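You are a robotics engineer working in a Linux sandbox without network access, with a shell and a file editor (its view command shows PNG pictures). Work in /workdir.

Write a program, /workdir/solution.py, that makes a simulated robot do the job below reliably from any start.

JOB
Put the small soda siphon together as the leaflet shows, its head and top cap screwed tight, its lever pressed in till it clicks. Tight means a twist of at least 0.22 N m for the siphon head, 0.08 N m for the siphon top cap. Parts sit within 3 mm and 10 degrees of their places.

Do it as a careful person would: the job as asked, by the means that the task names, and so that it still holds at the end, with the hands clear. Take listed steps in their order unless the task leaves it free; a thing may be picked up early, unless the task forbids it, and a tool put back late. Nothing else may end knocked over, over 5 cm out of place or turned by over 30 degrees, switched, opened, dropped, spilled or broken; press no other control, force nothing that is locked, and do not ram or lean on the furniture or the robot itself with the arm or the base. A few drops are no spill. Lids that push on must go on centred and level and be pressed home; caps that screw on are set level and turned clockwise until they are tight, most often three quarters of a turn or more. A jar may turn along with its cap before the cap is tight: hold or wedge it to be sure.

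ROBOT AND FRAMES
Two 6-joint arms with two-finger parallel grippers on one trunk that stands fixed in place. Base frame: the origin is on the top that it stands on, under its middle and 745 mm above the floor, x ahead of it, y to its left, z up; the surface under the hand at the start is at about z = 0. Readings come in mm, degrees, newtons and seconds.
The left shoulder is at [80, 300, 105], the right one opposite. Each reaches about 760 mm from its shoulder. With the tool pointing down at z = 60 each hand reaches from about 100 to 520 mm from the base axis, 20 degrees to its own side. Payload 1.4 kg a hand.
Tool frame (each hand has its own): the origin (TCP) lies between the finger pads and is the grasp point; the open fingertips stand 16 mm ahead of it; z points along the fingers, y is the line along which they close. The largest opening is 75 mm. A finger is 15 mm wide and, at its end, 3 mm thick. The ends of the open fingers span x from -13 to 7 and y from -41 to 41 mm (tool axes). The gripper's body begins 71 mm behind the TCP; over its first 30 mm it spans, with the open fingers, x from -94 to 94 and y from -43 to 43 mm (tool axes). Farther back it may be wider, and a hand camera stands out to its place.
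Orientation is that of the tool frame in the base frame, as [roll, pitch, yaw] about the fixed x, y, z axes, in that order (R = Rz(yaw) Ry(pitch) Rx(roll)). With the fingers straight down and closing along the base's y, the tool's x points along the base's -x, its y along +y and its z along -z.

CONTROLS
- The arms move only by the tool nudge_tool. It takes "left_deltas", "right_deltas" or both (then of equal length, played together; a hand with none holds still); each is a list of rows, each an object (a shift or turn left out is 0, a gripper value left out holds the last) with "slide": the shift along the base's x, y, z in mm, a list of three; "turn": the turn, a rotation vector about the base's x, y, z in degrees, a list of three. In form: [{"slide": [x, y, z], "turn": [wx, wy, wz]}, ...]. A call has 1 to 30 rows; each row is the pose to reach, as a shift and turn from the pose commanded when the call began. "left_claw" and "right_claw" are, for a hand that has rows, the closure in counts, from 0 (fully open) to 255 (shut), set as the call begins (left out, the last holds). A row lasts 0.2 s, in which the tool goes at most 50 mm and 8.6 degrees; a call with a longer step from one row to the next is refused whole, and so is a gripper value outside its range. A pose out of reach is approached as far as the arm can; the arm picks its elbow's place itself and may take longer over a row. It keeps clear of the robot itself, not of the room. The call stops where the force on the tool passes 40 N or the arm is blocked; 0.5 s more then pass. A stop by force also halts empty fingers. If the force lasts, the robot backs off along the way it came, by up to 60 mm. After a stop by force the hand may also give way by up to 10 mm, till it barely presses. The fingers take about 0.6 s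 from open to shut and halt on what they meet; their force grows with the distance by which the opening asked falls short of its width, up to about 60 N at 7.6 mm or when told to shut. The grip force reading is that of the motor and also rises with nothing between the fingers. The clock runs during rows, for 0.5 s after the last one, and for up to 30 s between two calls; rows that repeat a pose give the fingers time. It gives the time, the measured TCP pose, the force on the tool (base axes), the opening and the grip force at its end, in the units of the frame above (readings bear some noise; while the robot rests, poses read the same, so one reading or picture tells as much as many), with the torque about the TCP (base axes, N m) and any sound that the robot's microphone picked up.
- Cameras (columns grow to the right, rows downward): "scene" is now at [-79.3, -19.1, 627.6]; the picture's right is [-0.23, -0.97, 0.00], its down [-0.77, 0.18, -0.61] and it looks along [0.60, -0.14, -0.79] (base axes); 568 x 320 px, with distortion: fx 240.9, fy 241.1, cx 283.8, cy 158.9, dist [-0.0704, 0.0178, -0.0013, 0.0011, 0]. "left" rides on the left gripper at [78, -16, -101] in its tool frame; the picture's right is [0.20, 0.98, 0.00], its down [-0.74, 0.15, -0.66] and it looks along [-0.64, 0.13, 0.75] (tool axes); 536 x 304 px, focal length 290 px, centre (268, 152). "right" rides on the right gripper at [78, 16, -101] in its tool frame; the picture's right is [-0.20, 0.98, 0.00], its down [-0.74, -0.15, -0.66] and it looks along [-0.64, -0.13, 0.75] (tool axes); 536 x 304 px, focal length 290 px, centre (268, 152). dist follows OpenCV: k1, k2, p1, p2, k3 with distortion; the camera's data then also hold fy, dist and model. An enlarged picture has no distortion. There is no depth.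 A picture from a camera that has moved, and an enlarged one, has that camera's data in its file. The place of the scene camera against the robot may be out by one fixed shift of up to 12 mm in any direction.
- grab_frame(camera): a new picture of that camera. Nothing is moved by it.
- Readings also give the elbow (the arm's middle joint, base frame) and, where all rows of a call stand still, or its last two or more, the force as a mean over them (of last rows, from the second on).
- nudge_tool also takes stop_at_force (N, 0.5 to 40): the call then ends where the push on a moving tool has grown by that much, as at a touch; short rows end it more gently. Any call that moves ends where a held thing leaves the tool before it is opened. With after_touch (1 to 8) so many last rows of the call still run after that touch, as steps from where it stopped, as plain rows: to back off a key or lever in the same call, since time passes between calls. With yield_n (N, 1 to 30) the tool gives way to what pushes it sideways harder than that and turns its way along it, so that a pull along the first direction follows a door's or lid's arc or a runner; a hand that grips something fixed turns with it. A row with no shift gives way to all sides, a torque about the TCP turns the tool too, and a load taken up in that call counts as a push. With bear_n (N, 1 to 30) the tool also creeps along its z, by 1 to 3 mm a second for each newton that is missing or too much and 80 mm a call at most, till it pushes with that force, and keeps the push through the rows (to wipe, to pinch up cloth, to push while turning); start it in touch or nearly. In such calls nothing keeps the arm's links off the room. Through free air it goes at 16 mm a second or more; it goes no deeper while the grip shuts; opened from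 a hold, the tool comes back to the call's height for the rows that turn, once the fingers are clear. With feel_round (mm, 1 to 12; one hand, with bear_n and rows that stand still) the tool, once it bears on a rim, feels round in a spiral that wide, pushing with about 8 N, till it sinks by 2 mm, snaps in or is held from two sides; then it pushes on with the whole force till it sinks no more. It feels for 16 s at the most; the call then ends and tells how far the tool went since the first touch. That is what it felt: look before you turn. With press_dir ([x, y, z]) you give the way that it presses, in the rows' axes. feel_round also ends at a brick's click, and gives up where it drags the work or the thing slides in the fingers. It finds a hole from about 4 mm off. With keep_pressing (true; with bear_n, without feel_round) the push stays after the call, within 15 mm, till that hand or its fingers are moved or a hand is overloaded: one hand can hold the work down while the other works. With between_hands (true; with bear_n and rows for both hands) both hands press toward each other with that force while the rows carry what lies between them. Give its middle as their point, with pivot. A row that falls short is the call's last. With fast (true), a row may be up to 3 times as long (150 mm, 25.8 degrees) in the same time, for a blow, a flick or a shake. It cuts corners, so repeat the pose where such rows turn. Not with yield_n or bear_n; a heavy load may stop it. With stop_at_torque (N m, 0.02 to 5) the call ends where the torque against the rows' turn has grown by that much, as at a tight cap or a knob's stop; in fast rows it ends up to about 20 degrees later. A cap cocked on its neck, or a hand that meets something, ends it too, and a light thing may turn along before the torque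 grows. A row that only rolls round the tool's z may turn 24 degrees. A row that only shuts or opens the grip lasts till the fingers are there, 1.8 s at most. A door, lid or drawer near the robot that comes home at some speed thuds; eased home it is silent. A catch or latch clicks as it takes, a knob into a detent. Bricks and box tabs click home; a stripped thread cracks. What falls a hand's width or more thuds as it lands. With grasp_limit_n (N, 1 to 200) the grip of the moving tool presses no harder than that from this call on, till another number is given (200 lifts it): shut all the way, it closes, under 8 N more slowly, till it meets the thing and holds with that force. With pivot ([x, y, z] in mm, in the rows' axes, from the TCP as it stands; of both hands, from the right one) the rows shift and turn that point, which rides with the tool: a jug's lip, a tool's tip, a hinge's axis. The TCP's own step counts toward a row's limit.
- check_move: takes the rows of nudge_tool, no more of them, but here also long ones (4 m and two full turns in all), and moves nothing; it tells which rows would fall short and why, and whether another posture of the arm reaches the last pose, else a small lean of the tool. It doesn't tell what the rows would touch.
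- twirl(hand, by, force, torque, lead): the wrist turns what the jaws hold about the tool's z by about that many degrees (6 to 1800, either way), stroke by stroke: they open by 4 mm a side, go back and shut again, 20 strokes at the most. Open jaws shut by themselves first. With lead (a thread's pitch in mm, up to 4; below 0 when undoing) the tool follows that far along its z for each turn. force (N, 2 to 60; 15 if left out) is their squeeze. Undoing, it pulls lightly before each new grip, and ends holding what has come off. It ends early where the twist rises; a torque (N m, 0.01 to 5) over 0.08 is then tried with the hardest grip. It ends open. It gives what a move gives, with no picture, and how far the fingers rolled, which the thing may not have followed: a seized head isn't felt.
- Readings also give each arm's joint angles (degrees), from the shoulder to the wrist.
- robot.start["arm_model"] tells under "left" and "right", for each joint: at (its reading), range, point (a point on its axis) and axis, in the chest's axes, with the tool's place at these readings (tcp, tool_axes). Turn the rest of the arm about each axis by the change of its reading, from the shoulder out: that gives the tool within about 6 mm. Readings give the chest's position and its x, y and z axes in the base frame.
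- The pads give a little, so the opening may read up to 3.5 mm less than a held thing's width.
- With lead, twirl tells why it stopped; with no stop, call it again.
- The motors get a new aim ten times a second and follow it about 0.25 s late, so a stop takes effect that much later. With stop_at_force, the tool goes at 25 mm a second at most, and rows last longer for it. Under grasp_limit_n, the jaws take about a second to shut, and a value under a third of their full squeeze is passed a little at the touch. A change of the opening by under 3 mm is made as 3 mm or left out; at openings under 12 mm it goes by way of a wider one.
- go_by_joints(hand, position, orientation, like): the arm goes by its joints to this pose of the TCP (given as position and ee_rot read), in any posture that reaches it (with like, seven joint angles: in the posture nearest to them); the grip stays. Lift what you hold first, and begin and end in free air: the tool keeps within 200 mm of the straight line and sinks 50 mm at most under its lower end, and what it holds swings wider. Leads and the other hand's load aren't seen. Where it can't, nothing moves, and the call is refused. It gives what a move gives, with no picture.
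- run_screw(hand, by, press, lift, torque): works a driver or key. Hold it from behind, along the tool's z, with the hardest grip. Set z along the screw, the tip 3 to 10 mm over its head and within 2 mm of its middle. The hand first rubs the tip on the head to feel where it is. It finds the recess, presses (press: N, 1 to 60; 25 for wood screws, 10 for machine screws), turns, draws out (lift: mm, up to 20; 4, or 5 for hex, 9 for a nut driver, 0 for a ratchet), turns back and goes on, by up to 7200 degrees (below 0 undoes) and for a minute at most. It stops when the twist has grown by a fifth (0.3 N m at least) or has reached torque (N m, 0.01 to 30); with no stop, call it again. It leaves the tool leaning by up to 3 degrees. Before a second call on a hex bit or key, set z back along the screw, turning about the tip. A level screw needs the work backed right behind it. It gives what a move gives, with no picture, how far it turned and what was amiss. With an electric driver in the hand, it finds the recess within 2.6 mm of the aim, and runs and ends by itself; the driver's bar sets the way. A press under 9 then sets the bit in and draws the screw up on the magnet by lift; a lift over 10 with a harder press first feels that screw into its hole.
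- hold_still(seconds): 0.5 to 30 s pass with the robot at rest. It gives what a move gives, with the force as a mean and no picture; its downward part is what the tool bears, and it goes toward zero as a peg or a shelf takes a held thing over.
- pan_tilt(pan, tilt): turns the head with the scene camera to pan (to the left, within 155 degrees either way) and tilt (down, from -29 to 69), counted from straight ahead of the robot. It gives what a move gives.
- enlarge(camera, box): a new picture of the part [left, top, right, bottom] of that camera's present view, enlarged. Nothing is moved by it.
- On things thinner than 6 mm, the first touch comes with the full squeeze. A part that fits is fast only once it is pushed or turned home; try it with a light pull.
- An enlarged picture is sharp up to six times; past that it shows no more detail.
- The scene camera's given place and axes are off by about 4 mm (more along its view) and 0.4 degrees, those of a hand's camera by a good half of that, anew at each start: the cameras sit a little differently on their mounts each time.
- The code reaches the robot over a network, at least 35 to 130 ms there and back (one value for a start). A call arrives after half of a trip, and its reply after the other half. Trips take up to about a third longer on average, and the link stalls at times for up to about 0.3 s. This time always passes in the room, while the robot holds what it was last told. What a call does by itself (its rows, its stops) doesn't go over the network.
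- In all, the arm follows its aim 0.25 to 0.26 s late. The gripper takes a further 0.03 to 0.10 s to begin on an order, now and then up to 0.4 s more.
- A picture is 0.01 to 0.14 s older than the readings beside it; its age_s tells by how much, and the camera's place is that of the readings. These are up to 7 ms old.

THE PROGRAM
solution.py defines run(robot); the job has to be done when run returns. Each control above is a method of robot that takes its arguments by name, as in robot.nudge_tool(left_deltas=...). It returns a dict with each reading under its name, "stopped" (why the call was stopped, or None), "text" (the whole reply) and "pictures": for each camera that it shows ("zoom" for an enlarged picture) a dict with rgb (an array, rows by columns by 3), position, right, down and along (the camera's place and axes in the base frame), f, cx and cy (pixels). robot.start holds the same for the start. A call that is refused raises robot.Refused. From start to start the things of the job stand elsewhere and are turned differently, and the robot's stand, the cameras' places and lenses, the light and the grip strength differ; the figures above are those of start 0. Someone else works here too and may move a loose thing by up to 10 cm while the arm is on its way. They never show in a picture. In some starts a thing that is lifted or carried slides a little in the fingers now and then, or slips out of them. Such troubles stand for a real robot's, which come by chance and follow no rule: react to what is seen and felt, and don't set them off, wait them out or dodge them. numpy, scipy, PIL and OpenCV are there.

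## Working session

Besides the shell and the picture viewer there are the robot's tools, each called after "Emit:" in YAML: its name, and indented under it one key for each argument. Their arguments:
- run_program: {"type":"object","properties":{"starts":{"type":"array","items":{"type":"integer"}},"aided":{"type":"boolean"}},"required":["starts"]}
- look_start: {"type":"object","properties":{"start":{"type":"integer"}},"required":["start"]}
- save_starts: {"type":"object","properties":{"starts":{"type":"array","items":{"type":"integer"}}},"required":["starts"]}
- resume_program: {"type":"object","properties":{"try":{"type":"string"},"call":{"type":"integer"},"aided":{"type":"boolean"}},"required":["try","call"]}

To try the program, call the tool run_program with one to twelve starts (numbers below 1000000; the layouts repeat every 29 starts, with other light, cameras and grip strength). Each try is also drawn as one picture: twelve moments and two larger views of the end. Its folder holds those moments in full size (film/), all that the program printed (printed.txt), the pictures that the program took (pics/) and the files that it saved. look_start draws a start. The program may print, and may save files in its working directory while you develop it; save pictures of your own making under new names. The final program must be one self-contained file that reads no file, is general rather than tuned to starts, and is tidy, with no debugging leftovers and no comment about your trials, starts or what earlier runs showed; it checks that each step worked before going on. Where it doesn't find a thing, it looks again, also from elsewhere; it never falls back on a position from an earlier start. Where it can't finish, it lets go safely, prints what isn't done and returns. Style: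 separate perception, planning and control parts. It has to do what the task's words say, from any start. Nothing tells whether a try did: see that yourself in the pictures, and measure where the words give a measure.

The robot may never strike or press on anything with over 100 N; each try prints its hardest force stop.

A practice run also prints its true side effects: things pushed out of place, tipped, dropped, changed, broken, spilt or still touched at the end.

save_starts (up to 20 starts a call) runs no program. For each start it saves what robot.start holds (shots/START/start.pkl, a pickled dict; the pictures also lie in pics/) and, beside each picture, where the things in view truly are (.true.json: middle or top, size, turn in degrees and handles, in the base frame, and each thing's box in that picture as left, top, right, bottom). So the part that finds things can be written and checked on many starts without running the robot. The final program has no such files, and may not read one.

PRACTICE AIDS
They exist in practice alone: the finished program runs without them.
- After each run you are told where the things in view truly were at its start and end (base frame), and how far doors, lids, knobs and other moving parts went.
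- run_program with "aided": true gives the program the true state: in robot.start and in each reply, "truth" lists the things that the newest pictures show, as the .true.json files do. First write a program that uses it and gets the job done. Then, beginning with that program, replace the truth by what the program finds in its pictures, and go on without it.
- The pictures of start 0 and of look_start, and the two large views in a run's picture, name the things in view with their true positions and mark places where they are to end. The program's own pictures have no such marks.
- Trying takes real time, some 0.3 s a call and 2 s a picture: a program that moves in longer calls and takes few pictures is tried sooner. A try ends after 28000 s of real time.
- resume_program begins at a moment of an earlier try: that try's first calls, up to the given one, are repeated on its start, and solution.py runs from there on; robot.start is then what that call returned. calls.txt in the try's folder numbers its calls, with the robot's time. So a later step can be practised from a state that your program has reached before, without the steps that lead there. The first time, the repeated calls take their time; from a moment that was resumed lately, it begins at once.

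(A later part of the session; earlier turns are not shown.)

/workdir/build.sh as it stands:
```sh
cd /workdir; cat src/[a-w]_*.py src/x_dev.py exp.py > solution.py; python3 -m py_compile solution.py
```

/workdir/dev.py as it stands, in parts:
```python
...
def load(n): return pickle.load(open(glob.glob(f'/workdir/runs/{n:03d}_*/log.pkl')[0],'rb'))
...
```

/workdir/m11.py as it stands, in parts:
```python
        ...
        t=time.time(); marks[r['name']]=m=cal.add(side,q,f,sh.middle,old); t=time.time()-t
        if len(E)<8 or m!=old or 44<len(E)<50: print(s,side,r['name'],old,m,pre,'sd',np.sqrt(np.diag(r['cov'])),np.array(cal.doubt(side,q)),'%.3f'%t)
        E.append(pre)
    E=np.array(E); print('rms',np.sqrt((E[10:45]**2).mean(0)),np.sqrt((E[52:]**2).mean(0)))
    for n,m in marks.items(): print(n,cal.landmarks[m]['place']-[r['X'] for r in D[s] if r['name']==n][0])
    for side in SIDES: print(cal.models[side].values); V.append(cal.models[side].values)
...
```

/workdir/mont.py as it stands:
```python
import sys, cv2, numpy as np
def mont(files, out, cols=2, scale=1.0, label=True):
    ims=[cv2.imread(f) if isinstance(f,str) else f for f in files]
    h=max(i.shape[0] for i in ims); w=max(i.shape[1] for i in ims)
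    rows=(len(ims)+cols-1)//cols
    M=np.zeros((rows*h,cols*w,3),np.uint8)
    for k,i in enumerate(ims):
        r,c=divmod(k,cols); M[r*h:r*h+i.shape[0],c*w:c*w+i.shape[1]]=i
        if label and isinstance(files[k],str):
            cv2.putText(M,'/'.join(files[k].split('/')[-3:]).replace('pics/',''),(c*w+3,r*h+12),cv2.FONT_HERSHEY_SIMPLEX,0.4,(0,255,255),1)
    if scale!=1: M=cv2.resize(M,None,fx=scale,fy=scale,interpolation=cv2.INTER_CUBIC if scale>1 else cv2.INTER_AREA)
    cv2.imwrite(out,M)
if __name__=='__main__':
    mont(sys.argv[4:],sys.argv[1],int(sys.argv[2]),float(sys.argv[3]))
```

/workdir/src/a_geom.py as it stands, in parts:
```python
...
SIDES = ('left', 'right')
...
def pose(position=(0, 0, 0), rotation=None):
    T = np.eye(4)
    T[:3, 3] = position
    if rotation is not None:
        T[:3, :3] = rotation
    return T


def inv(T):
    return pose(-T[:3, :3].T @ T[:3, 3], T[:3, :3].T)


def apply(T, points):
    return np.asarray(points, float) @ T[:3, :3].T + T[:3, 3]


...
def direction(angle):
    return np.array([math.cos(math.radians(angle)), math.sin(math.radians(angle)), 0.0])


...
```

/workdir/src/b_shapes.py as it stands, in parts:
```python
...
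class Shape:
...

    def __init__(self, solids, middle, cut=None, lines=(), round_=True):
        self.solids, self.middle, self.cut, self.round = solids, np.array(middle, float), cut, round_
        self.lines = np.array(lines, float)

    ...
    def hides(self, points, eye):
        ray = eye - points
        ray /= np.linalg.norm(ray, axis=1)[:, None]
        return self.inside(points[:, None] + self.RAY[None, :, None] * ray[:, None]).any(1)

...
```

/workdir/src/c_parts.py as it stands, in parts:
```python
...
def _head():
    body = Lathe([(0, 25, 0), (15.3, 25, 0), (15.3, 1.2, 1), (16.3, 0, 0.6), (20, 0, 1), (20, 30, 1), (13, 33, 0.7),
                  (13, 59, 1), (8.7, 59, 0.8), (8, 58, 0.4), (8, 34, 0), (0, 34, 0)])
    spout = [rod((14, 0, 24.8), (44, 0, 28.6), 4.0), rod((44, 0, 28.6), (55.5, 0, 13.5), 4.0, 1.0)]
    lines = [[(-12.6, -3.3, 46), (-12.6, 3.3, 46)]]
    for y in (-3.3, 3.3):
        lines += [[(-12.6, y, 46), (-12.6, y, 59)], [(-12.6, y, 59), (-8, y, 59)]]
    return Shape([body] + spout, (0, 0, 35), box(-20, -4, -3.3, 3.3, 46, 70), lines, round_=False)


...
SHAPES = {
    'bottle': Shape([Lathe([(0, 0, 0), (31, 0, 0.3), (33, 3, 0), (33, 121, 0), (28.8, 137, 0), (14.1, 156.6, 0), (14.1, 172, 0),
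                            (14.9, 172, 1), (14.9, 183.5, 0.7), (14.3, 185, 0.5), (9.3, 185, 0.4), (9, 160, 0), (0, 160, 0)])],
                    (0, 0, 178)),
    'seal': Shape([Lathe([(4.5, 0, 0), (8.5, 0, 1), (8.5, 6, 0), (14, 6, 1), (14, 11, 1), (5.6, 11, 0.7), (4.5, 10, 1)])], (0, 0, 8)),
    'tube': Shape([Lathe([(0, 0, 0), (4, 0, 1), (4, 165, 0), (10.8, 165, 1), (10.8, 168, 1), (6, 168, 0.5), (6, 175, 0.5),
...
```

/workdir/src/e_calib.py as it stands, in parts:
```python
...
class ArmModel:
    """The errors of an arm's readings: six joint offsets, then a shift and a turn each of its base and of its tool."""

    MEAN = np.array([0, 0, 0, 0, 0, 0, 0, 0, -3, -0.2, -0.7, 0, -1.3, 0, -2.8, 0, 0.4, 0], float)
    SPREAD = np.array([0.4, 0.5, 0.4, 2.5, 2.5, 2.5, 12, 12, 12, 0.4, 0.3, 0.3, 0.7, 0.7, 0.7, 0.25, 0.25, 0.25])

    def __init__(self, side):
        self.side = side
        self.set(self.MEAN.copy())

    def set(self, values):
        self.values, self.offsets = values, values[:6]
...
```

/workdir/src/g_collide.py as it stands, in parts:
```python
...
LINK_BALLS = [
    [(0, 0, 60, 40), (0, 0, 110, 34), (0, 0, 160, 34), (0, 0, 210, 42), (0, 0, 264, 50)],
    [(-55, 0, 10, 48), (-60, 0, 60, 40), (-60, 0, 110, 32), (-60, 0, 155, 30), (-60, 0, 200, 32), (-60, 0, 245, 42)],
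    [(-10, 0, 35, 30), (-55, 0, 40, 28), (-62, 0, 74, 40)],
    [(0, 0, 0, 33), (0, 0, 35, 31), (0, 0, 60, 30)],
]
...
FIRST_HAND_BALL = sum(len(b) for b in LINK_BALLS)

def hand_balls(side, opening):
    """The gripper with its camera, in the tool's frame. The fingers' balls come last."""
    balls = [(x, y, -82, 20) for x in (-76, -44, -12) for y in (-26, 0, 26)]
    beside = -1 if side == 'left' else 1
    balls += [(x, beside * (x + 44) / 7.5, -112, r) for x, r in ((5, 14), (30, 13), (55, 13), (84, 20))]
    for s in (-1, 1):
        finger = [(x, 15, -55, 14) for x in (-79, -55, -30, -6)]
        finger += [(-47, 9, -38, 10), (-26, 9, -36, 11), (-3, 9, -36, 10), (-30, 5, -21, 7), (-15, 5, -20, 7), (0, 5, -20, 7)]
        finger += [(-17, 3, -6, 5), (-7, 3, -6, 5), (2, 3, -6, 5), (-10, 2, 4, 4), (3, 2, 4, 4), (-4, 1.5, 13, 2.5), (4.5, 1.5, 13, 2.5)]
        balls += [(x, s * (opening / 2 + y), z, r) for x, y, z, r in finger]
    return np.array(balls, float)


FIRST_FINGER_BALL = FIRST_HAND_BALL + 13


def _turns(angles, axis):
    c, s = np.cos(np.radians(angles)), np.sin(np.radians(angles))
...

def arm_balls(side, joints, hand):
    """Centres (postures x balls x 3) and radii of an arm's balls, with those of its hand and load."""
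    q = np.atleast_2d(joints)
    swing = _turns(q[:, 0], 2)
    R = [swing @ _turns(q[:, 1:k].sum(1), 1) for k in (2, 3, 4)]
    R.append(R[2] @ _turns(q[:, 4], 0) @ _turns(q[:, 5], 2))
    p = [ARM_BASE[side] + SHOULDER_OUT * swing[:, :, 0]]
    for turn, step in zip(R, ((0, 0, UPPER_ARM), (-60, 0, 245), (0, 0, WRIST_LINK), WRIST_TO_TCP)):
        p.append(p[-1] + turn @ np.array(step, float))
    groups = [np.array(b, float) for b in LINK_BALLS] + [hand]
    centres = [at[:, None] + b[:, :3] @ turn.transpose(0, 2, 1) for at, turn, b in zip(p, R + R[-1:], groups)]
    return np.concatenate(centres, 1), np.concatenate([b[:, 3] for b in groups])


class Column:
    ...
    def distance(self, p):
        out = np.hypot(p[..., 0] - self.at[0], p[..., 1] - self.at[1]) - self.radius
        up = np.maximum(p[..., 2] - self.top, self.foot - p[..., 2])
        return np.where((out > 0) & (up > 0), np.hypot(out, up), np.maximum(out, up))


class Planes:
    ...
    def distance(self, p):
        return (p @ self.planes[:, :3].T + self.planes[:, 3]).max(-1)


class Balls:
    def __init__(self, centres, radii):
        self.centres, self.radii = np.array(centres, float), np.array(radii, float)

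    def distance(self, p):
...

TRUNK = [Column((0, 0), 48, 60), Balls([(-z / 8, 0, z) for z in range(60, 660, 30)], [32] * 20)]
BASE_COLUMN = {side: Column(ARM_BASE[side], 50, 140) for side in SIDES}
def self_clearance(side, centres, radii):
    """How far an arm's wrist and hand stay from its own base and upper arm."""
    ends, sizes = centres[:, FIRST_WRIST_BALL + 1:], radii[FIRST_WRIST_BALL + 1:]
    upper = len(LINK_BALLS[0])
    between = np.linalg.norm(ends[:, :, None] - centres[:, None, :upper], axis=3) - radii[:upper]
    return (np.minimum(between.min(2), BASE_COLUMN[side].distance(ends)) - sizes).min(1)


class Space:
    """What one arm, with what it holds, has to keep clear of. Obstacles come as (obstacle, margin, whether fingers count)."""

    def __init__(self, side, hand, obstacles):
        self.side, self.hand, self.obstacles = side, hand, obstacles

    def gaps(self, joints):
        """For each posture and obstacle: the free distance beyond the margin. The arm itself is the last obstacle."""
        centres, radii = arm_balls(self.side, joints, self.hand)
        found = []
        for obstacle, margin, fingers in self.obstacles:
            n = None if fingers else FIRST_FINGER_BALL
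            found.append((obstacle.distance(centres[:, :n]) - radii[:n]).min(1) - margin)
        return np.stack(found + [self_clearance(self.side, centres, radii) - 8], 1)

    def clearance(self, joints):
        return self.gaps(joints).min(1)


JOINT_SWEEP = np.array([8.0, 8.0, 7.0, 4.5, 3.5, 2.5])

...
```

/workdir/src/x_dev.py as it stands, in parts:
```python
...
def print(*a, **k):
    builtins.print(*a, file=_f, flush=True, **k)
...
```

```bash
cd /workdir; sed -i 's/^    for n,m in marks.items(): print/    for n,m in [x for x in marks.items() if x[1]]: print/; s/if len(E)<8 or m!=old or 44<len(E)<50/if m!=old/' m11.py; python3 m11.py | grep -v "None [0-9]"; sed -n 1,200p m2.py | head -40; ls runs/004_start4/pics runs/003_start0/pics runs/005_start0/pics | head -80
```

```text
rms [0.58 0.65 0.55 0.42 0.35] [0.71 0.79 0.66 0.69 0.52]
plunger [-1.4  -1.01  0.  ]
cap [-0.01 -0.55  0.  ]
bottle [-0.86  0.16  0.  ]
seal [-2.46 -0.27  0.  ]
[-0.36  1.31 -0.04  0.54 -3.17  2.27 -0.82 -6.02 -2.05 -0.15 -1.14 -0.2  -0.63  0.6  -2.26  0.    0.52 -0.03]
[ 0.12  1.06 -0.51  0.21 -0.33 -2.83 -3.27 -1.07 -5.34 -0.06 -1.01  0.07 -1.77 -0.37 -2.06 -0.03  0.63  0.01]
10 left bottle 3 None [-1.23 -1.15 -1.67  1.21 -4.2 ] sd [0.17 0.4  0.13 0.26 0.13 1.  ] [3.02 0.23] 0.010
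rms [0.47 0.54 0.41 0.31 0.54] [0.75 1.07 0.97 0.52 1.06]
cap [-1.04 -0.07  0.  ]
seal [-2.36 -0.79  0.  ]
plunger [ 0.2  -1.85  0.  ]
[ 0.1   0.63 -0.35  4.42 -0.06  1.23 13.33 -1.03 -8.98 -0.26 -0.71  0.06 -0.57  0.15 -2.63  0.19  0.48 -0.  ]
[-0.33  1.03 -0.03 -0.56 -2.39  0.21 -3.63 -5.6  -3.28  0.04 -0.9  -0.18 -0.97  0.89 -1.52  0.07  0.21 -0.08]
rms [0.58 0.64 0.46 0.53 0.46] [0.86 0.93 0.54 0.3  0.36]
cap [-3.31 -0.32  0.  ]
plunger [-3.31  0.41  0.  ]
bottle [ 0.05 -0.62  0.  ]
seal [-3.34  0.26  0.  ]
[-0.33  0.48 -0.23  3.99 -1.37 -4.89 11.03  4.49 -8.14 -0.09 -0.39 -0.19 -0.85 -0.6  -2.8   0.05  0.67  0.01]
[-0.11  0.95 -0.05 -0.54 -2.32  0.51 -2.5  -7.7  -1.03 -0.25 -0.56 -0.06 -0.71  0.71 -3.51 -0.04 -0.11 -0.06]
[-0.15  0.91 -0.2   1.34 -1.61 -0.59  2.35 -2.82 -4.8  -0.13 -0.79 -0.08 -0.92  0.23 -2.46  0.04  0.4  -0.03]
[0.21 0.28 0.18 2.06 1.13 2.48 7.03 4.11 2.97 0.11 0.26 0.12 0.4  0.55 0.62 0.08 0.27 0.04]
exec(open('dev.py').read())
import inspect
L=load(5)
def V(tag): return [View(l['pic']) for l in L if l['tag'].startswith(tag+':')]
def defaults(f): return {k:v.default for k,v in inspect.signature(f).parameters.items()}
def head(R=20,h1=30,hs=33,ri=15.5,rc=17,rt=13,h=59,rb=8,sw=3,sz=46,x0=14,z0=24,x1=43,z1=29,x2=56,z2=17,rs=4):
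    body=Lathe([(0,25,0),(ri,25,0),(ri,1.5,1),(rc,0,.7),(R,0,1),(R,h1,1),(rt,hs,.7),(rt,h,1),(rb,h,1),(rb,28,0),(0,28,0)])
    xo=-math.sqrt(rt**2-sw**2); xi=-math.sqrt(rb**2-sw**2)
    lines=[[(xo,s*sw,sz),(xo,s*sw,h)] for s in (-1,1)]+[[(xo,s*sw,h),(xi,s*sw,h)] for s in (-1,1)]+[[(xo,-sw,sz),(xo,sw,sz)]]
    return Shape([body,rod((x0,0,z0),(x1,0,z1),rs),rod((x1,0,z1),(x2,0,z2),rs,1)],(5,0,30),box(-20,-4,-sw,sw,sz,70),lines)
ims=[]
P=defaults(head)
obs=[]
G=[]
for yaw in range(134,150,5):
    for roll in (15,25):
        R=rot_z(yaw)@rot_y(104)@rot_z(-90+roll)
        G.append(pose(np.array([396,-135,13])-R@(19.5,0,29.5),R))
for v in V('head'):
    f=locate([v],head(),G,25,stiffness(15,8,15),tries=6); obs.append([[v],f.T]); print('%.2f'%f.score,f.count,f.T[:3,2],f.T[:3,0])
P=shape_fit(head,P,['h1','hs','ri','rc','rt','h','sw','sz','z0','x1','z1','x2','z2','rs'],obs,reaches=(10,8,6,4,3,2,1.5))
for (v,),T in obs:
    print(apply(T,(19.5,0,29.5)),T[:3,2],T[:3,0],judge([v],head(**P),T)); ims.append(draw(v,[(head(**P),T)],1.8,(500,400)))
def lever(r=7,ri=3.2,z0=0,z1=4,nw=2.2,n0=0,n1=4,xa=21,xb=60,wa=6,wb=7,ha=8,hb=14,la=0,lb=0):
    return Shape([Lathe([(ri,z0,0),(r,z0,1),(r,z1,1),(ri,z1,1)]),box(6,xa+1,-nw,nw,n0,n1),
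       Block([(xa,-wa,la),(xa,wa,la),(xa,wa,ha),(xa,-wa,ha)],[(xb,-wb,lb),(xb,wb,lb),(xb,wb,hb),(xb,-wb,hb)])],(26,0,5))
P=defaults(lever); obs=[]
G=[pose(np.array([205,-140,0])-rot_z(y)@(26.5,0,0),rot_z(y)) for y in (-46,-41,-36)]
for v in V('lever'):
    f=locate([v],lever(),G,25,stiffness(15,3,15),tries=6); obs.append([[v],f.T]); print('%.2f'%f.score,f.count,f.T[:3,2],f.T[:3,0])
P=shape_fit(lever,P,['r','ri','z0','z1','nw','n0','n1','xa','wa','wb','ha','hb','la'],obs,reaches=(8,6,4,3,2,1.5))
for (v,),T in obs:
    print(apply(T,(26.5,0,7)),T[:3,2],T[:3,0],judge([v],lever(**P),T)); ims.append(draw(v,[(lever(**P),T)],2.4,(500,400)))
def bottle(R=33,hb=135,r1=28,h1=146,rn=14.5,hn=163,rr=15,b0=172,b1=183,rt=13.5,ri=9.5):
    return Shape([Lathe([(0,0,0),(R,0,.3),(R,hb,0),(r1,h1,0),(rn,hn,0),(rn,b0,0),(rr,b0,1),(rr,b1,1),(rt,185,.3),(ri,185,.5),(ri,160,0),(0,160,0)])],(0,0,178))
P=defaults(bottle); obs=[]
for v in V('bottle'):
    f=locate([v],bottle(),[pose((331,67,0))],25,stiffness(15,3,15),tries=6); obs.append([[v],f.T]); print('%.2f'%f.score,f.count,f.T[:3,2],f.T[:3,0])
P=shape_fit(bottle,P,['hb','r1','rn','hn','b0','rt','ri'],obs,reaches=(8,6,4,3,2,1.5))
for (v,),T in obs:
runs/003_start0/pics:
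000_left.json
000_left.png
000_right.json
000_right.png
000_scene.json
000_scene.png

runs/004_start4/pics:
000_left.json
000_left.png
000_right.json
000_right.png
000_scene.json
000_scene.png
005_scene.json
005_scene.png
006_zoom.json
006_zoom.png
007_zoom.json
007_zoom.png
008_zoom.json
008_zoom.png
009_zoom.json
009_zoom.png
010_zoom.json
010_zoom.png
011_zoom.json
011_zoom.png
013_left.json
013_left.png
014_zoom.json
014_zoom.png
015_zoom.json
015_zoom.png
016_zoom.json
016_zoom.png
017_zoom.json
017_zoom.png
018_zoom.json
018_zoom.png
019_zoom.json
019_zoom.png
020_zoom.json
020_zoom.png
021_zoom.json
021_zoom.png
022_zoom.json
022_zoom.png

runs/005_start0/pics:
000_left.json
000_left.png
000_right.json
000_right.png
000_scene.json
000_scene.png
004_right.json
004_right.png
005_zoom.json
005_zoom.png
009_right.json
009_right.png
010_zoom.json
010_zoom.png
014_right.json
014_right.png
015_zoom.json
015_zoom.png
019_right.json
019_right.png
020_zoom.json
020_zoom.png
023_right.json
023_right.png
024_zoom.json
024_zoom.png
029_right.json
029_right.png
030_zoom.json
```

```bash
cd /workdir; sed -i 's/MEAN = np.array(\[0, 0, 0, 0, 0, 0, 0, 0, -3, -0.2, -0.7, 0, -1.3, 0, -2.8, 0, 0.4, 0\], float)/MEAN = np.array([-0.15, 0.9, -0.2, 0, 0, 0, 0, 0, -3, -0.1, -0.8, -0.1, -0.9, 0.2, -2.5, 0, 0.4, 0])/' src/e_calib.py; python3 mont.py tmp/a.png 3 1.0 runs/004_start4/pics/00[6-9]_zoom.png runs/004_start4/pics/01[01]_zoom.png
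```

```text
(no output)
```

View /workdir/tmp/a.png

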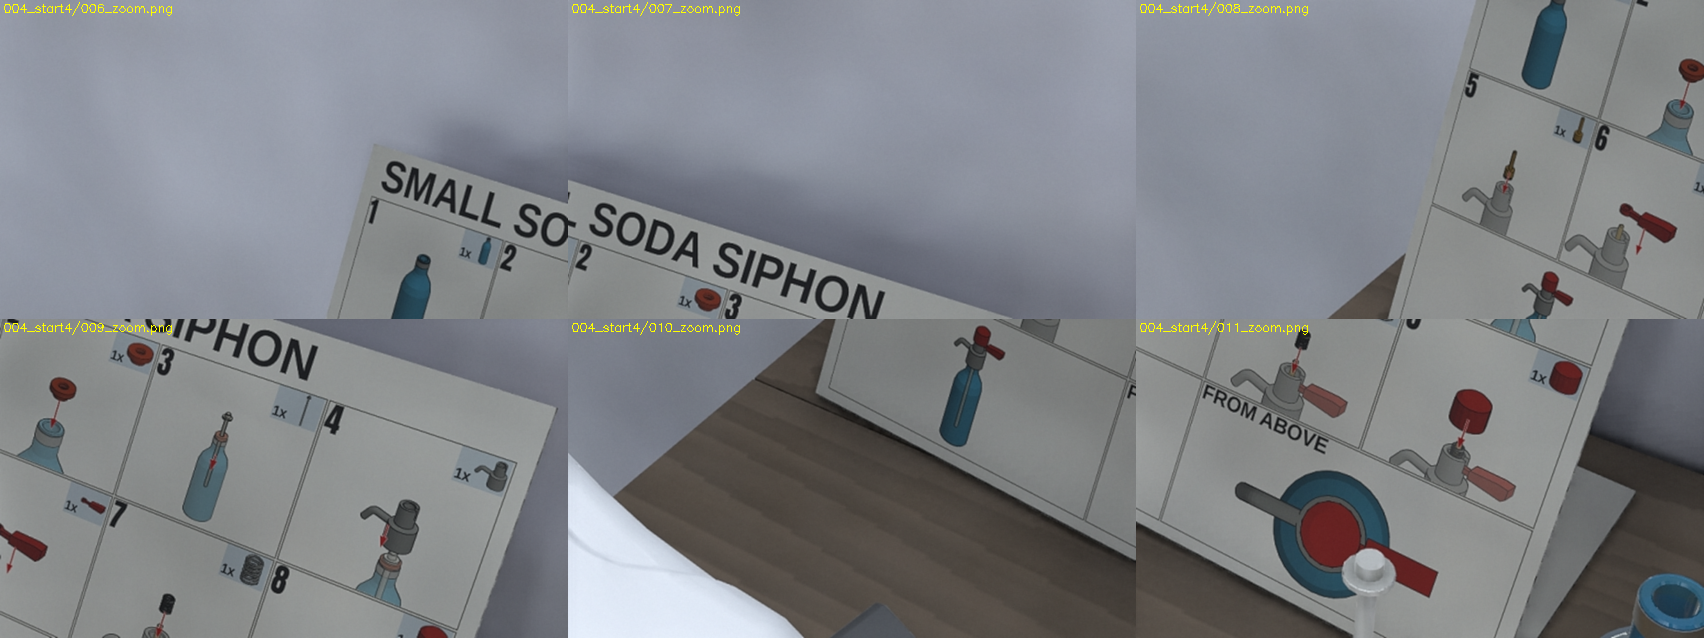

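```bash
cd /workdir; python3 - <<'EOF'
s=open('src/b_shapes.py').read()
s+='''

class Group(Shape):
    """Shapes fixed to each other, each with its pose."""

    def __init__(self, members, middle):
        self.members, self.middle = members, np.array(middle, float)

    def inside(self, points):
        return np.any([shape.inside(apply(inv(T), points)) for shape, T in self.members], 0)

    def edges(self, eye, step):
        found = []
        for shape, T in self.members:
            points, tangents, weights = shape.edges(apply(inv(T), eye), step)
            points, keep = apply(T, points), np.ones(len(points), bool)
            for cover, where in self.members:
                if cover is not shape and keep.any():
                    keep[keep] = ~cover.hides(apply(inv(where), points[keep]), apply(inv(where), eye))
            found.append((points[keep], tangents[keep] @ T[:3, :3].T, weights[keep]))
        return tuple(np.concatenate(c) for c in zip(*found))
'''
s=s.replace("def __init__(self, solids, middle, cut=None, lines=(), round_=True):\n        self.solids, self.middle, self.cut, self.round = solids, np.array(middle, float), cut, round_","def __init__(self, solids, middle, cut=None, lines=()):\n        self.solids, self.middle, self.cut = solids, np.array(middle, float), cut")
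open('src/b_shapes.py','w').write(s)
s=open('src/c_parts.py').read().replace(', round_=False','')
s+='''

def _stack(radius, low, high, step=None):
    heights = np.linspace(low, high, max(2, int((high - low) / (step or 0.8 * radius)) + 2))
    return [(0, 0, z, radius) for z in heights]


def _wreath(radius, size, z, count=8):
    return [(*(radius - size) * direction(360 * k / count)[:2], z, size) for k in range(count)]


class Part:
    """A part: the balls that cover it, where and how hard it is gripped, and the height of its foot in the finished siphon."""

    def __init__(self, name, balls, width, grip, depth, squeeze, leans, seat, entry):
        self.name, self.shape, self.balls = name, SHAPES[name], np.array(balls, float)
        self.width, self.grip, self.depth, self.squeeze = width, np.array(grip, float), np.array(depth, float), squeeze
        self.leans, self.seat, self.entry = leans, seat, entry
        self.round = name not in ('head', 'lever')


PARTS = {part.name: part for part in [
    Part('bottle', _stack(34, 30, 118, 15) + _wreath(34, 12, 11) + [(0, 0, 140, 22)] + _stack(15.5, 160, 172) + _wreath(15.5, 6, 180, 6),
         width=29.8, grip=(0, 0, 175), depth=(-1, 0, 5), squeeze=50, leans=(25, 35, 45), seat=0, entry=0),
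    Part('seal', _wreath(14, 4, 7.5) + [(0, 0, 5.5, 5.5)],
         width=28, grip=(0, 0, 8.5), depth=(0, 0, 11.5), squeeze=15, leans=(20, 28, 36), seat=179, entry=185),
    Part('tube', _stack(4.5, 4.5, 160, 8) + [(0, 0, 167, 11)],
         width=12, grip=(0, 0, 173.5), depth=(2.5, 0, 10.5), squeeze=25, leans=(56, 62, 70), seat=25, entry=190),
    Part('head', _wreath(20.5, 9, 8) + _wreath(20.5, 9, 23) + _stack(13.5, 36, 47) + _wreath(13.5, 5, 55, 6)
         + [(26, 0, 26.5, 5), (35, 0, 27.5, 5), (44, 0, 28, 5), (49, 0, 22, 5), (55, 0, 15, 5.5)],
         width=26, grip=(0, 0, 49), depth=(-1, 0, 8), squeeze=45, leans=(30, 40, 50), seat=168, entry=201),
    Part('plunger', [(0, 0, 6.5, 7.5)] + _stack(3, 15, 35, 5),
         width=5.1, grip=(0, 0, 34), depth=(0, 0, 11), squeeze=20, leans=(26, 32, 40), seat=202, entry=227),
    Part('lever', _wreath(7.2, 3, 2.5, 5) + [(11, 0, 2.5, 3.5), (17, 0, 2.5, 3.5)] + [(x, 0, 6.5, 7.5) for x in (26, 35, 44, 54)],
         width=13.2, grip=(33, 0, 6.5), depth=(0, 0, 12), squeeze=45, leans=(26, 32, 40), seat=214, entry=240),
    Part('spring', [(0, 0, 6, 6.8), (0, 0, 10, 6.8)],
         width=12.8, grip=(0, 0, 12), depth=(0, 0, 12), squeeze=12, leans=(26, 32, 40), seat=218.5, entry=240),
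    Part('cap', _wreath(17.3, 8, 7.5) + _wreath(17.3, 8, 18) + [(0, 0, 17, 11)],
         width=34, grip=(0, 0, 16), depth=(-1, 0, 7), squeeze=30, leans=(28, 34, 42), seat=219, entry=240),
]}
'''
open('src/c_parts.py','w').write(s)

s=open('src/g_collide.py').read()
s=s.replace('''def hand_balls(side, opening):
    """The gripper with its camera, in the tool's frame. The fingers' balls come last."""''','''def hand_balls(side, opening):
    """The gripper with its camera, in the tool's frame."""''')
s=s.replace('''

FIRST_FINGER_BALL = FIRST_HAND_BALL + 13
''','''

def moved_balls(T, balls):
    return np.c_[apply(T, balls[:, :3]), balls[:, 3]]
''')
s=s.replace('''def arm_balls(side, joints, hand):
    """Centres (postures x balls x 3) and radii of an arm's balls, with those of its hand and load."""
    q = np.atleast_2d(joints)
''','''def arm_balls(model, joints, hand):
    """Centres (postures x balls x 3) and radii of an arm's balls, with those of its hand and load."""
    side, q = model.side, np.atleast_2d(joints) + model.offsets
''')
s=s.replace("for b in LINK_BALLS] + [hand]\n","for b in LINK_BALLS] + [moved_balls(model.tool, hand)]\n")
s=s.replace("    return np.concatenate(centres, 1), np","    return apply(model.base, np.concatenate(centres, 1)), np")
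s=s.replace('''    def __init__(self, centres, radii):
        self.centres, self.radii = np.array(centres, float), np.array(radii, float)
''','''    def __init__(self, balls):
        balls = np.array(balls, float)
        self.centres, self.radii = balls[:, :3], balls[:, 3]
''')
s=s.replace("Balls([(-z / 8, 0, z) for z in range(60, 660, 30)], [32] * 20)","Balls([(-z / 8, 0, z, 32) for z in range(60, 660, 30)])")
a=s.index('class Space:'); b=s.index('JOINT_SWEEP =')
s=s[:a]+'''class Space:
    """What one arm, with the balls of its hand and load, has to keep clear of. Obstacles come as (obstacle, margin)."""

    def __init__(self, model, hand, obstacles):
        self.model, self.hand, self.obstacles = model, hand, obstacles

    def gaps(self, joints):
        """For each posture and obstacle: the free distance beyond the margin. The arm itself is the last obstacle."""
        centres, radii = arm_balls(self.model, joints, self.hand)
        found = [(obstacle.distance(centres) - radii).min(1) - margin for obstacle, margin in self.obstacles]
        return np.stack(found + [self_clearance(self.model.side, centres, radii) - 8], 1)

    def clearance(self, joints):
        return self.gaps(joints).min(1)


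'''+s[b:]
open('src/g_collide.py','w').write(s)
EOF
cat > exp.py <<'EOF'
def run(robot):
    for box in ([200,100,300,200],[200,50,260,250],[100,100,400,150],[200.5,100.25,250.5,130],[-20,-20,100,100]):
        try:
            r=robot.enlarge(camera='right',box=box); p=r['pictures']['zoom']; print(box,p['rgb'].shape,p['f'],p['cx'],p['cy'],list(r))
        except robot.Refused as e: print(box,e)
    print(r['text'])
    r=robot.grab_frame(camera='scene'); print(list(r), {k:v for k,v in r['pictures']['scene'].items() if k!='rgb'})
    print(robot.pan_tilt(pan=0,tilt=60)['text'])
    r=robot.check_move(right_deltas=[{'slide':[0,0,50]},{'slide':[0,0,300]},{'slide':[-250,0,0]}]); print(r)
    for side in SIDES:
        for i in range(3):
            r=robot.nudge_tool(**{side+'_deltas':[{'slide':[0,0,8]}]}); print(robot.start[side+'_position'],r[side+'_position'],r[side+'_ee_rot'])
    print(r['text'])
EOF
sh build.sh
```

```text
(no output)
```

Emit:
run_program:
  starts: [15]

```text
start 15: the program ran to its end; ended at 6 s after 14 calls; force stops 0; side effects: none; picture: runs/010_start15/film.png
truly, at the start (base frame, mm): small siphon bottle middle [478.0, -17.0, 93.0], turned -20.0 degrees; neck seal middle [219.0, 100.0, 6.0], turned -179.0 degrees; dip tube middle [407.0, 160.0, 100.0], turned -113.0 degrees; valve plunger middle [174.0, -135.0, 19.0], turned 61.0 degrees; siphon head middle [132.0, 83.0, 15.0], turned 166.0 degrees; siphon lever middle [349.0, -91.0, 7.0], turned 28.0 degrees; siphon top cap middle [517.0, -291.0, 14.0], turned -64.0 degrees; tube stand middle [407.0, 160.0, 25.0], turned -113.0 degrees; siphon leaflet middle [599.0, 345.0, 133.0], turned -90.0 degrees; bicarbonate box middle [655.0, -570.0, 85.0],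 turned -100.0 degrees
truly, at the end (base frame, mm): small siphon bottle middle [478.0, -17.0, 93.0], turned -20.0 degrees; neck seal middle [219.0, 100.0, 6.0], turned -179.0 degrees; dip tube middle [407.0, 160.0, 100.0], turned -113.0 degrees; valve plunger middle [174.0, -135.0, 19.0], turned 61.0 degrees; siphon head middle [132.0, 83.0, 15.0], turned 166.0 degrees; siphon lever middle [349.0, -91.0, 7.0], turned 28.0 degrees; siphon top cap middle [517.0, -291.0, 14.0], turned -64.0 degrees; tube stand middle [407.0, 160.0, 25.0], turned -113.0 degrees; siphon leaflet middle [599.0, 345.0, 133.0], turned -90.0 degrees; bicarbonate box middle [655.0, -570.0, 85.0], turned -100.0 degrees
```

```bash
cd /workdir; cat runs/010_start15/out.txt; python3 -c "
import pickle
for s in range(20):
    st=pickle.load(open(f'shots/{s}/start.pkl','rb')); print(s,st['left_position'],st['left_ee_rot'],st['right_position'],st['right_ee_rot'])"
```

```text
[200, 100, 300, 200] (304, 536, 3) 882.4 322.7 158.1 ['stopped', 'text', '3.04 times; it has an f, cx and cy of its own', 'pictures']
[200, 50, 260, 250] (304, 536, 3) 441.2 325.8 155.0 ['stopped', 'text', '1.52 times; it has an f, cx and cy of its own', 'pictures']
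[100, 100, 400, 150] (304, 536, 3) 518.6 300.2 200.2 ['stopped', 'text', '1.79 times; it has an f, cx and cy of its own', 'pictures']
[200.5, 100.25, 250.5, 130] (304, 536, 3) 2961.1 701.6 528.4 ['stopped', 'text', '10.20 times; it has an f, cx and cy of its own', 'pictures']
[-20, -20, 100, 100] -20 is not a number from 0 to 536
10.20 times; it has an f, cx and cy of its own
['stopped', 'text', 'taken', 'pictures'] {'position': array([-78.6, -13.7, 627.3]), 'right': array([-0.17, -0.99,  0.  ]), 'down': array([-0.78,  0.13, -0.61]), 'along': array([ 0.6 , -0.1 , -0.79]), 'f': 235.6, 'cx': 283.8, 'cy': 158.9, 'fy': 235.7, 'dist': array([-0.07,  0.02, -0.  ,  0.  ,  0.  ]), 'model': 'radial', 'age_s': 0.118}
clock: 1.6
left_position: [397.8, 296.8, 109.8]
left_ee_rot: [-180.0, -1.3, -179.9]
left_contact_force: [0.6, 0.6, 0.5]
left_wrist_torque: [-0.02, -0.02, -0.02]
left_grip_width: 75.0
left_grip_force: 0.0
left_joint angles: [0.4, 25.8, 0.0, 76.5, 79.0, 89.9, 0.5]
left_elbow: [195.0, 299.0, 343.0]
right_position: [397.1, -296.9, 118.1]
right_ee_rot: [179.8, -2.2, 179.8]
right_contact_force: [0.3, 0.5, 0.1]
right_wrist_torque: [0.0, -0.01, 0.02]
right_grip_width: 75.0
right_grip_force: 0.0
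right_joint angles: [0.4, 26.6, 0.0, 73.6, 81.9, 89.8, 0.5]
right_elbow: [198.1, -298.9, 341.1]
chest position: [0.2, 0.0, 105.1]
chest axes: [[1.0, 0.0, 0.0], [0.0, 1.0, 0.0], [0.0, 0.0, 1.0]]
head pan, tilt: [0.1, 60.1]
{'stopped': None, 'text': 'right hand would fall short: row 1, 2, 3 (row 1: joint 4 at its end (1 is at the shoulder); short by 25.0 mm and 0.0 degrees; another posture of the arm reaches the last pose)', 'right hand would fall short': 'row 1, 2, 3 (row 1: joint 4 at its end (1 is at the shoulder); short by 25.0 mm and 0.0 degrees; another posture of the arm reaches the last pose)', 'pictures': {}}
[397.7, 297.1, 109.9] [396.7, 297.6, 116.6] [-180.0, -1.4, -179.8]
[397.7, 297.1, 109.9] [396.9, 296.7, 125.5] [-180.0, -1.3, -179.9]
[397.7, 297.1, 109.9] [397.4, 297.1, 135.5] [-180.0, -0.9, -179.9]
[397.0, -297.0, 118.1] [396.3, -295.9, 124.7] [179.8, -2.2, -180.0]
[397.0, -297.0, 118.1] [396.5, -297.1, 134.7] [179.8, -2.0, 179.8]
[397.0, -297.0, 118.1] [396.1, -297.0, 142.8] [179.8, -1.9, 179.8]
clock: 6.2
left_position: [397.8, 297.1, 135.3]
left_ee_rot: [-180.0, -0.8, -179.9]
left_contact_force: [-1.8, -0.7, -1.4]
left_wrist_torque: [-0.01, -0.03, 0.03]
left_grip_width: 75.0
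left_grip_force: 0.1
left_joint angles: [0.4, 25.9, 0.0, 70.5, 84.4, 89.9, 0.5]
left_elbow: [195.0, 299.0, 343.0]
right_position: [396.1, -297.0, 142.8]
right_ee_rot: [179.8, -1.9, 179.8]
right_contact_force: [-3.0, -0.3, -2.3]
right_wrist_torque: [0.02, -0.03, 0.01]
right_grip_width: 75.0
right_grip_force: 0.0
right_joint angles: [0.3, 26.8, 0.0, 67.6, 87.5, 89.8, 0.5]
right_elbow: [199.0, -298.9, 341.2]
right joints allow a turn about the tool's z of: [120.0, -120.0]
chest position: [0.2, 0.0, 105.1]
chest axes: [[1.0, 0.0, 0.0], [0.0, 1.0, 0.0], [0.0, 0.0, 1.0]]
head pan, tilt: [0.1, 60.1]
0 [396.1, 296.5, 109.4] [-179.8, -1.7, 180.0] [397.9, -296.5, 116.8] [179.7, -2.0, 180.0]
1 [397.5, 296.7, 120.2] [-179.8, -1.3, -179.9] [298.6, -243.0, 124.8] [-179.9, -1.7, 180.0]
2 [298.8, 242.9, 123.4] [-179.9, -1.0, 180.0] [396.8, -297.0, 119.3] [179.8, -2.2, 179.9]
3 [398.4, 296.4, 109.6] [-179.8, -1.2, -180.0] [397.1, -296.8, 118.6] [179.7, -2.0, 179.9]
4 [398.5, 296.8, 116.6] [-179.8, -1.0, -179.9] [396.4, -297.1, 119.1] [179.7, -2.3, -179.3]
5 [397.1, 296.5, 115.5] [-179.7, -1.5, 180.0] [299.1, -242.7, 123.8] [179.8, -1.6, -179.7]
6 [397.4, 296.8, 110.3] [-179.8, -1.3, -180.0] [396.7, -297.2, 118.6] [179.9, -2.2, 179.8]
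7 [397.9, 296.6, 121.5] [-179.7, -1.3, 180.0] [299.8, -242.7, 294.3] [172.1, 27.7, 178.1]
8 [398.4, 297.4, 133.7] [180.0, -1.0, 179.9] [299.2, -242.5, 292.9] [172.1, 27.3, 178.3]
9 [398.1, 296.2, 148.3] [-179.7, -1.1, -180.0] [397.3, -297.2, 118.3] [179.9, -2.2, 179.8]
10 [397.7, 296.6, 104.4] [-179.7, -1.3, 180.0] [397.2, -297.0, 118.4] [179.8, -2.1, 179.9]
11 [304.5, 297.9, 138.4] [179.9, -1.5, -179.9] [298.8, -242.6, 293.7] [172.2, 27.4, 178.3]
12 [160.4, 541.1, 127.5] [179.2, 0.1, -179.9] [298.3, -242.8, 293.4] [172.2, 27.3, 178.2]
13 [397.9, 297.5, 104.8] [179.9, -1.4, 180.0] [297.7, -243.3, 124.0] [-179.9, -1.8, -180.0]
14 [305.9, 296.6, 124.1] [-179.7, -0.9, 179.9] [299.0, -241.3, 124.2] [179.5, -1.6, -180.0]
15 [397.7, 297.1, 109.9] [-180.0, -1.3, -179.9] [397.0, -297.0, 118.1] [179.8, -2.2, 179.8]
16 [396.9, 296.3, 131.5] [-179.7, -1.6, 179.9] [300.3, -243.1, 123.0] [179.9, -1.3, -179.3]
17 [397.1, 296.4, 103.2] [-179.7, -1.4, -180.0] [299.1, -242.5, 124.0] [179.9, -1.6, -179.9]
18 [396.8, 296.5, 119.9] [-179.8, -1.1, -180.0] [299.0, -243.5, 124.5] [-179.8, -1.5, 179.9]
19 [399.5, 297.3, 128.0] [-179.9, -0.1, -180.0] [299.2, -243.0, 293.3] [172.2, 27.4, 178.1]
```

```bash
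cd /workdir; python3 m4.py
```

```text
{'t0': 2.75, 'zt': 14.34, 'xb': -7.67, 'xf': 5.83, 'y0': -0.4, 'tm': 7.5, 'zm': -12.18, 'ye': 2.36, 'xe': -56.85, 'te': 25.09, 'ze': -54.34, 't2': 25.07, 'z2': -62.22, 'yf': 3.68, 'xg': 5.93} 0.19904163930236263
left [ 0.11 -0.28  0.05 -0.01 -0.01 -0.05] [2.   1.42 2.28 0.13 0.12 0.13] [3.66 2.18 4.96 0.24 0.37 0.35]
 given [  78.36  -16.24 -101.1 ] [0.46 0.6  0.2 ] fitted [  78.24  -15.88 -101.17] [1.89 1.26 2.1 ]
right [ 0.05  0.74 -0.22 -0.03 -0.01  0.  ] [2.54 1.55 2.05 0.11 0.1  0.15] [5.76 3.74 4.75 0.32 0.16 0.41]
 given [  78.09   16.49 -101.43] [0.93 0.91 0.43] fitted [  78.03   15.81 -101.21] [2.55 1.16 1.94]
```

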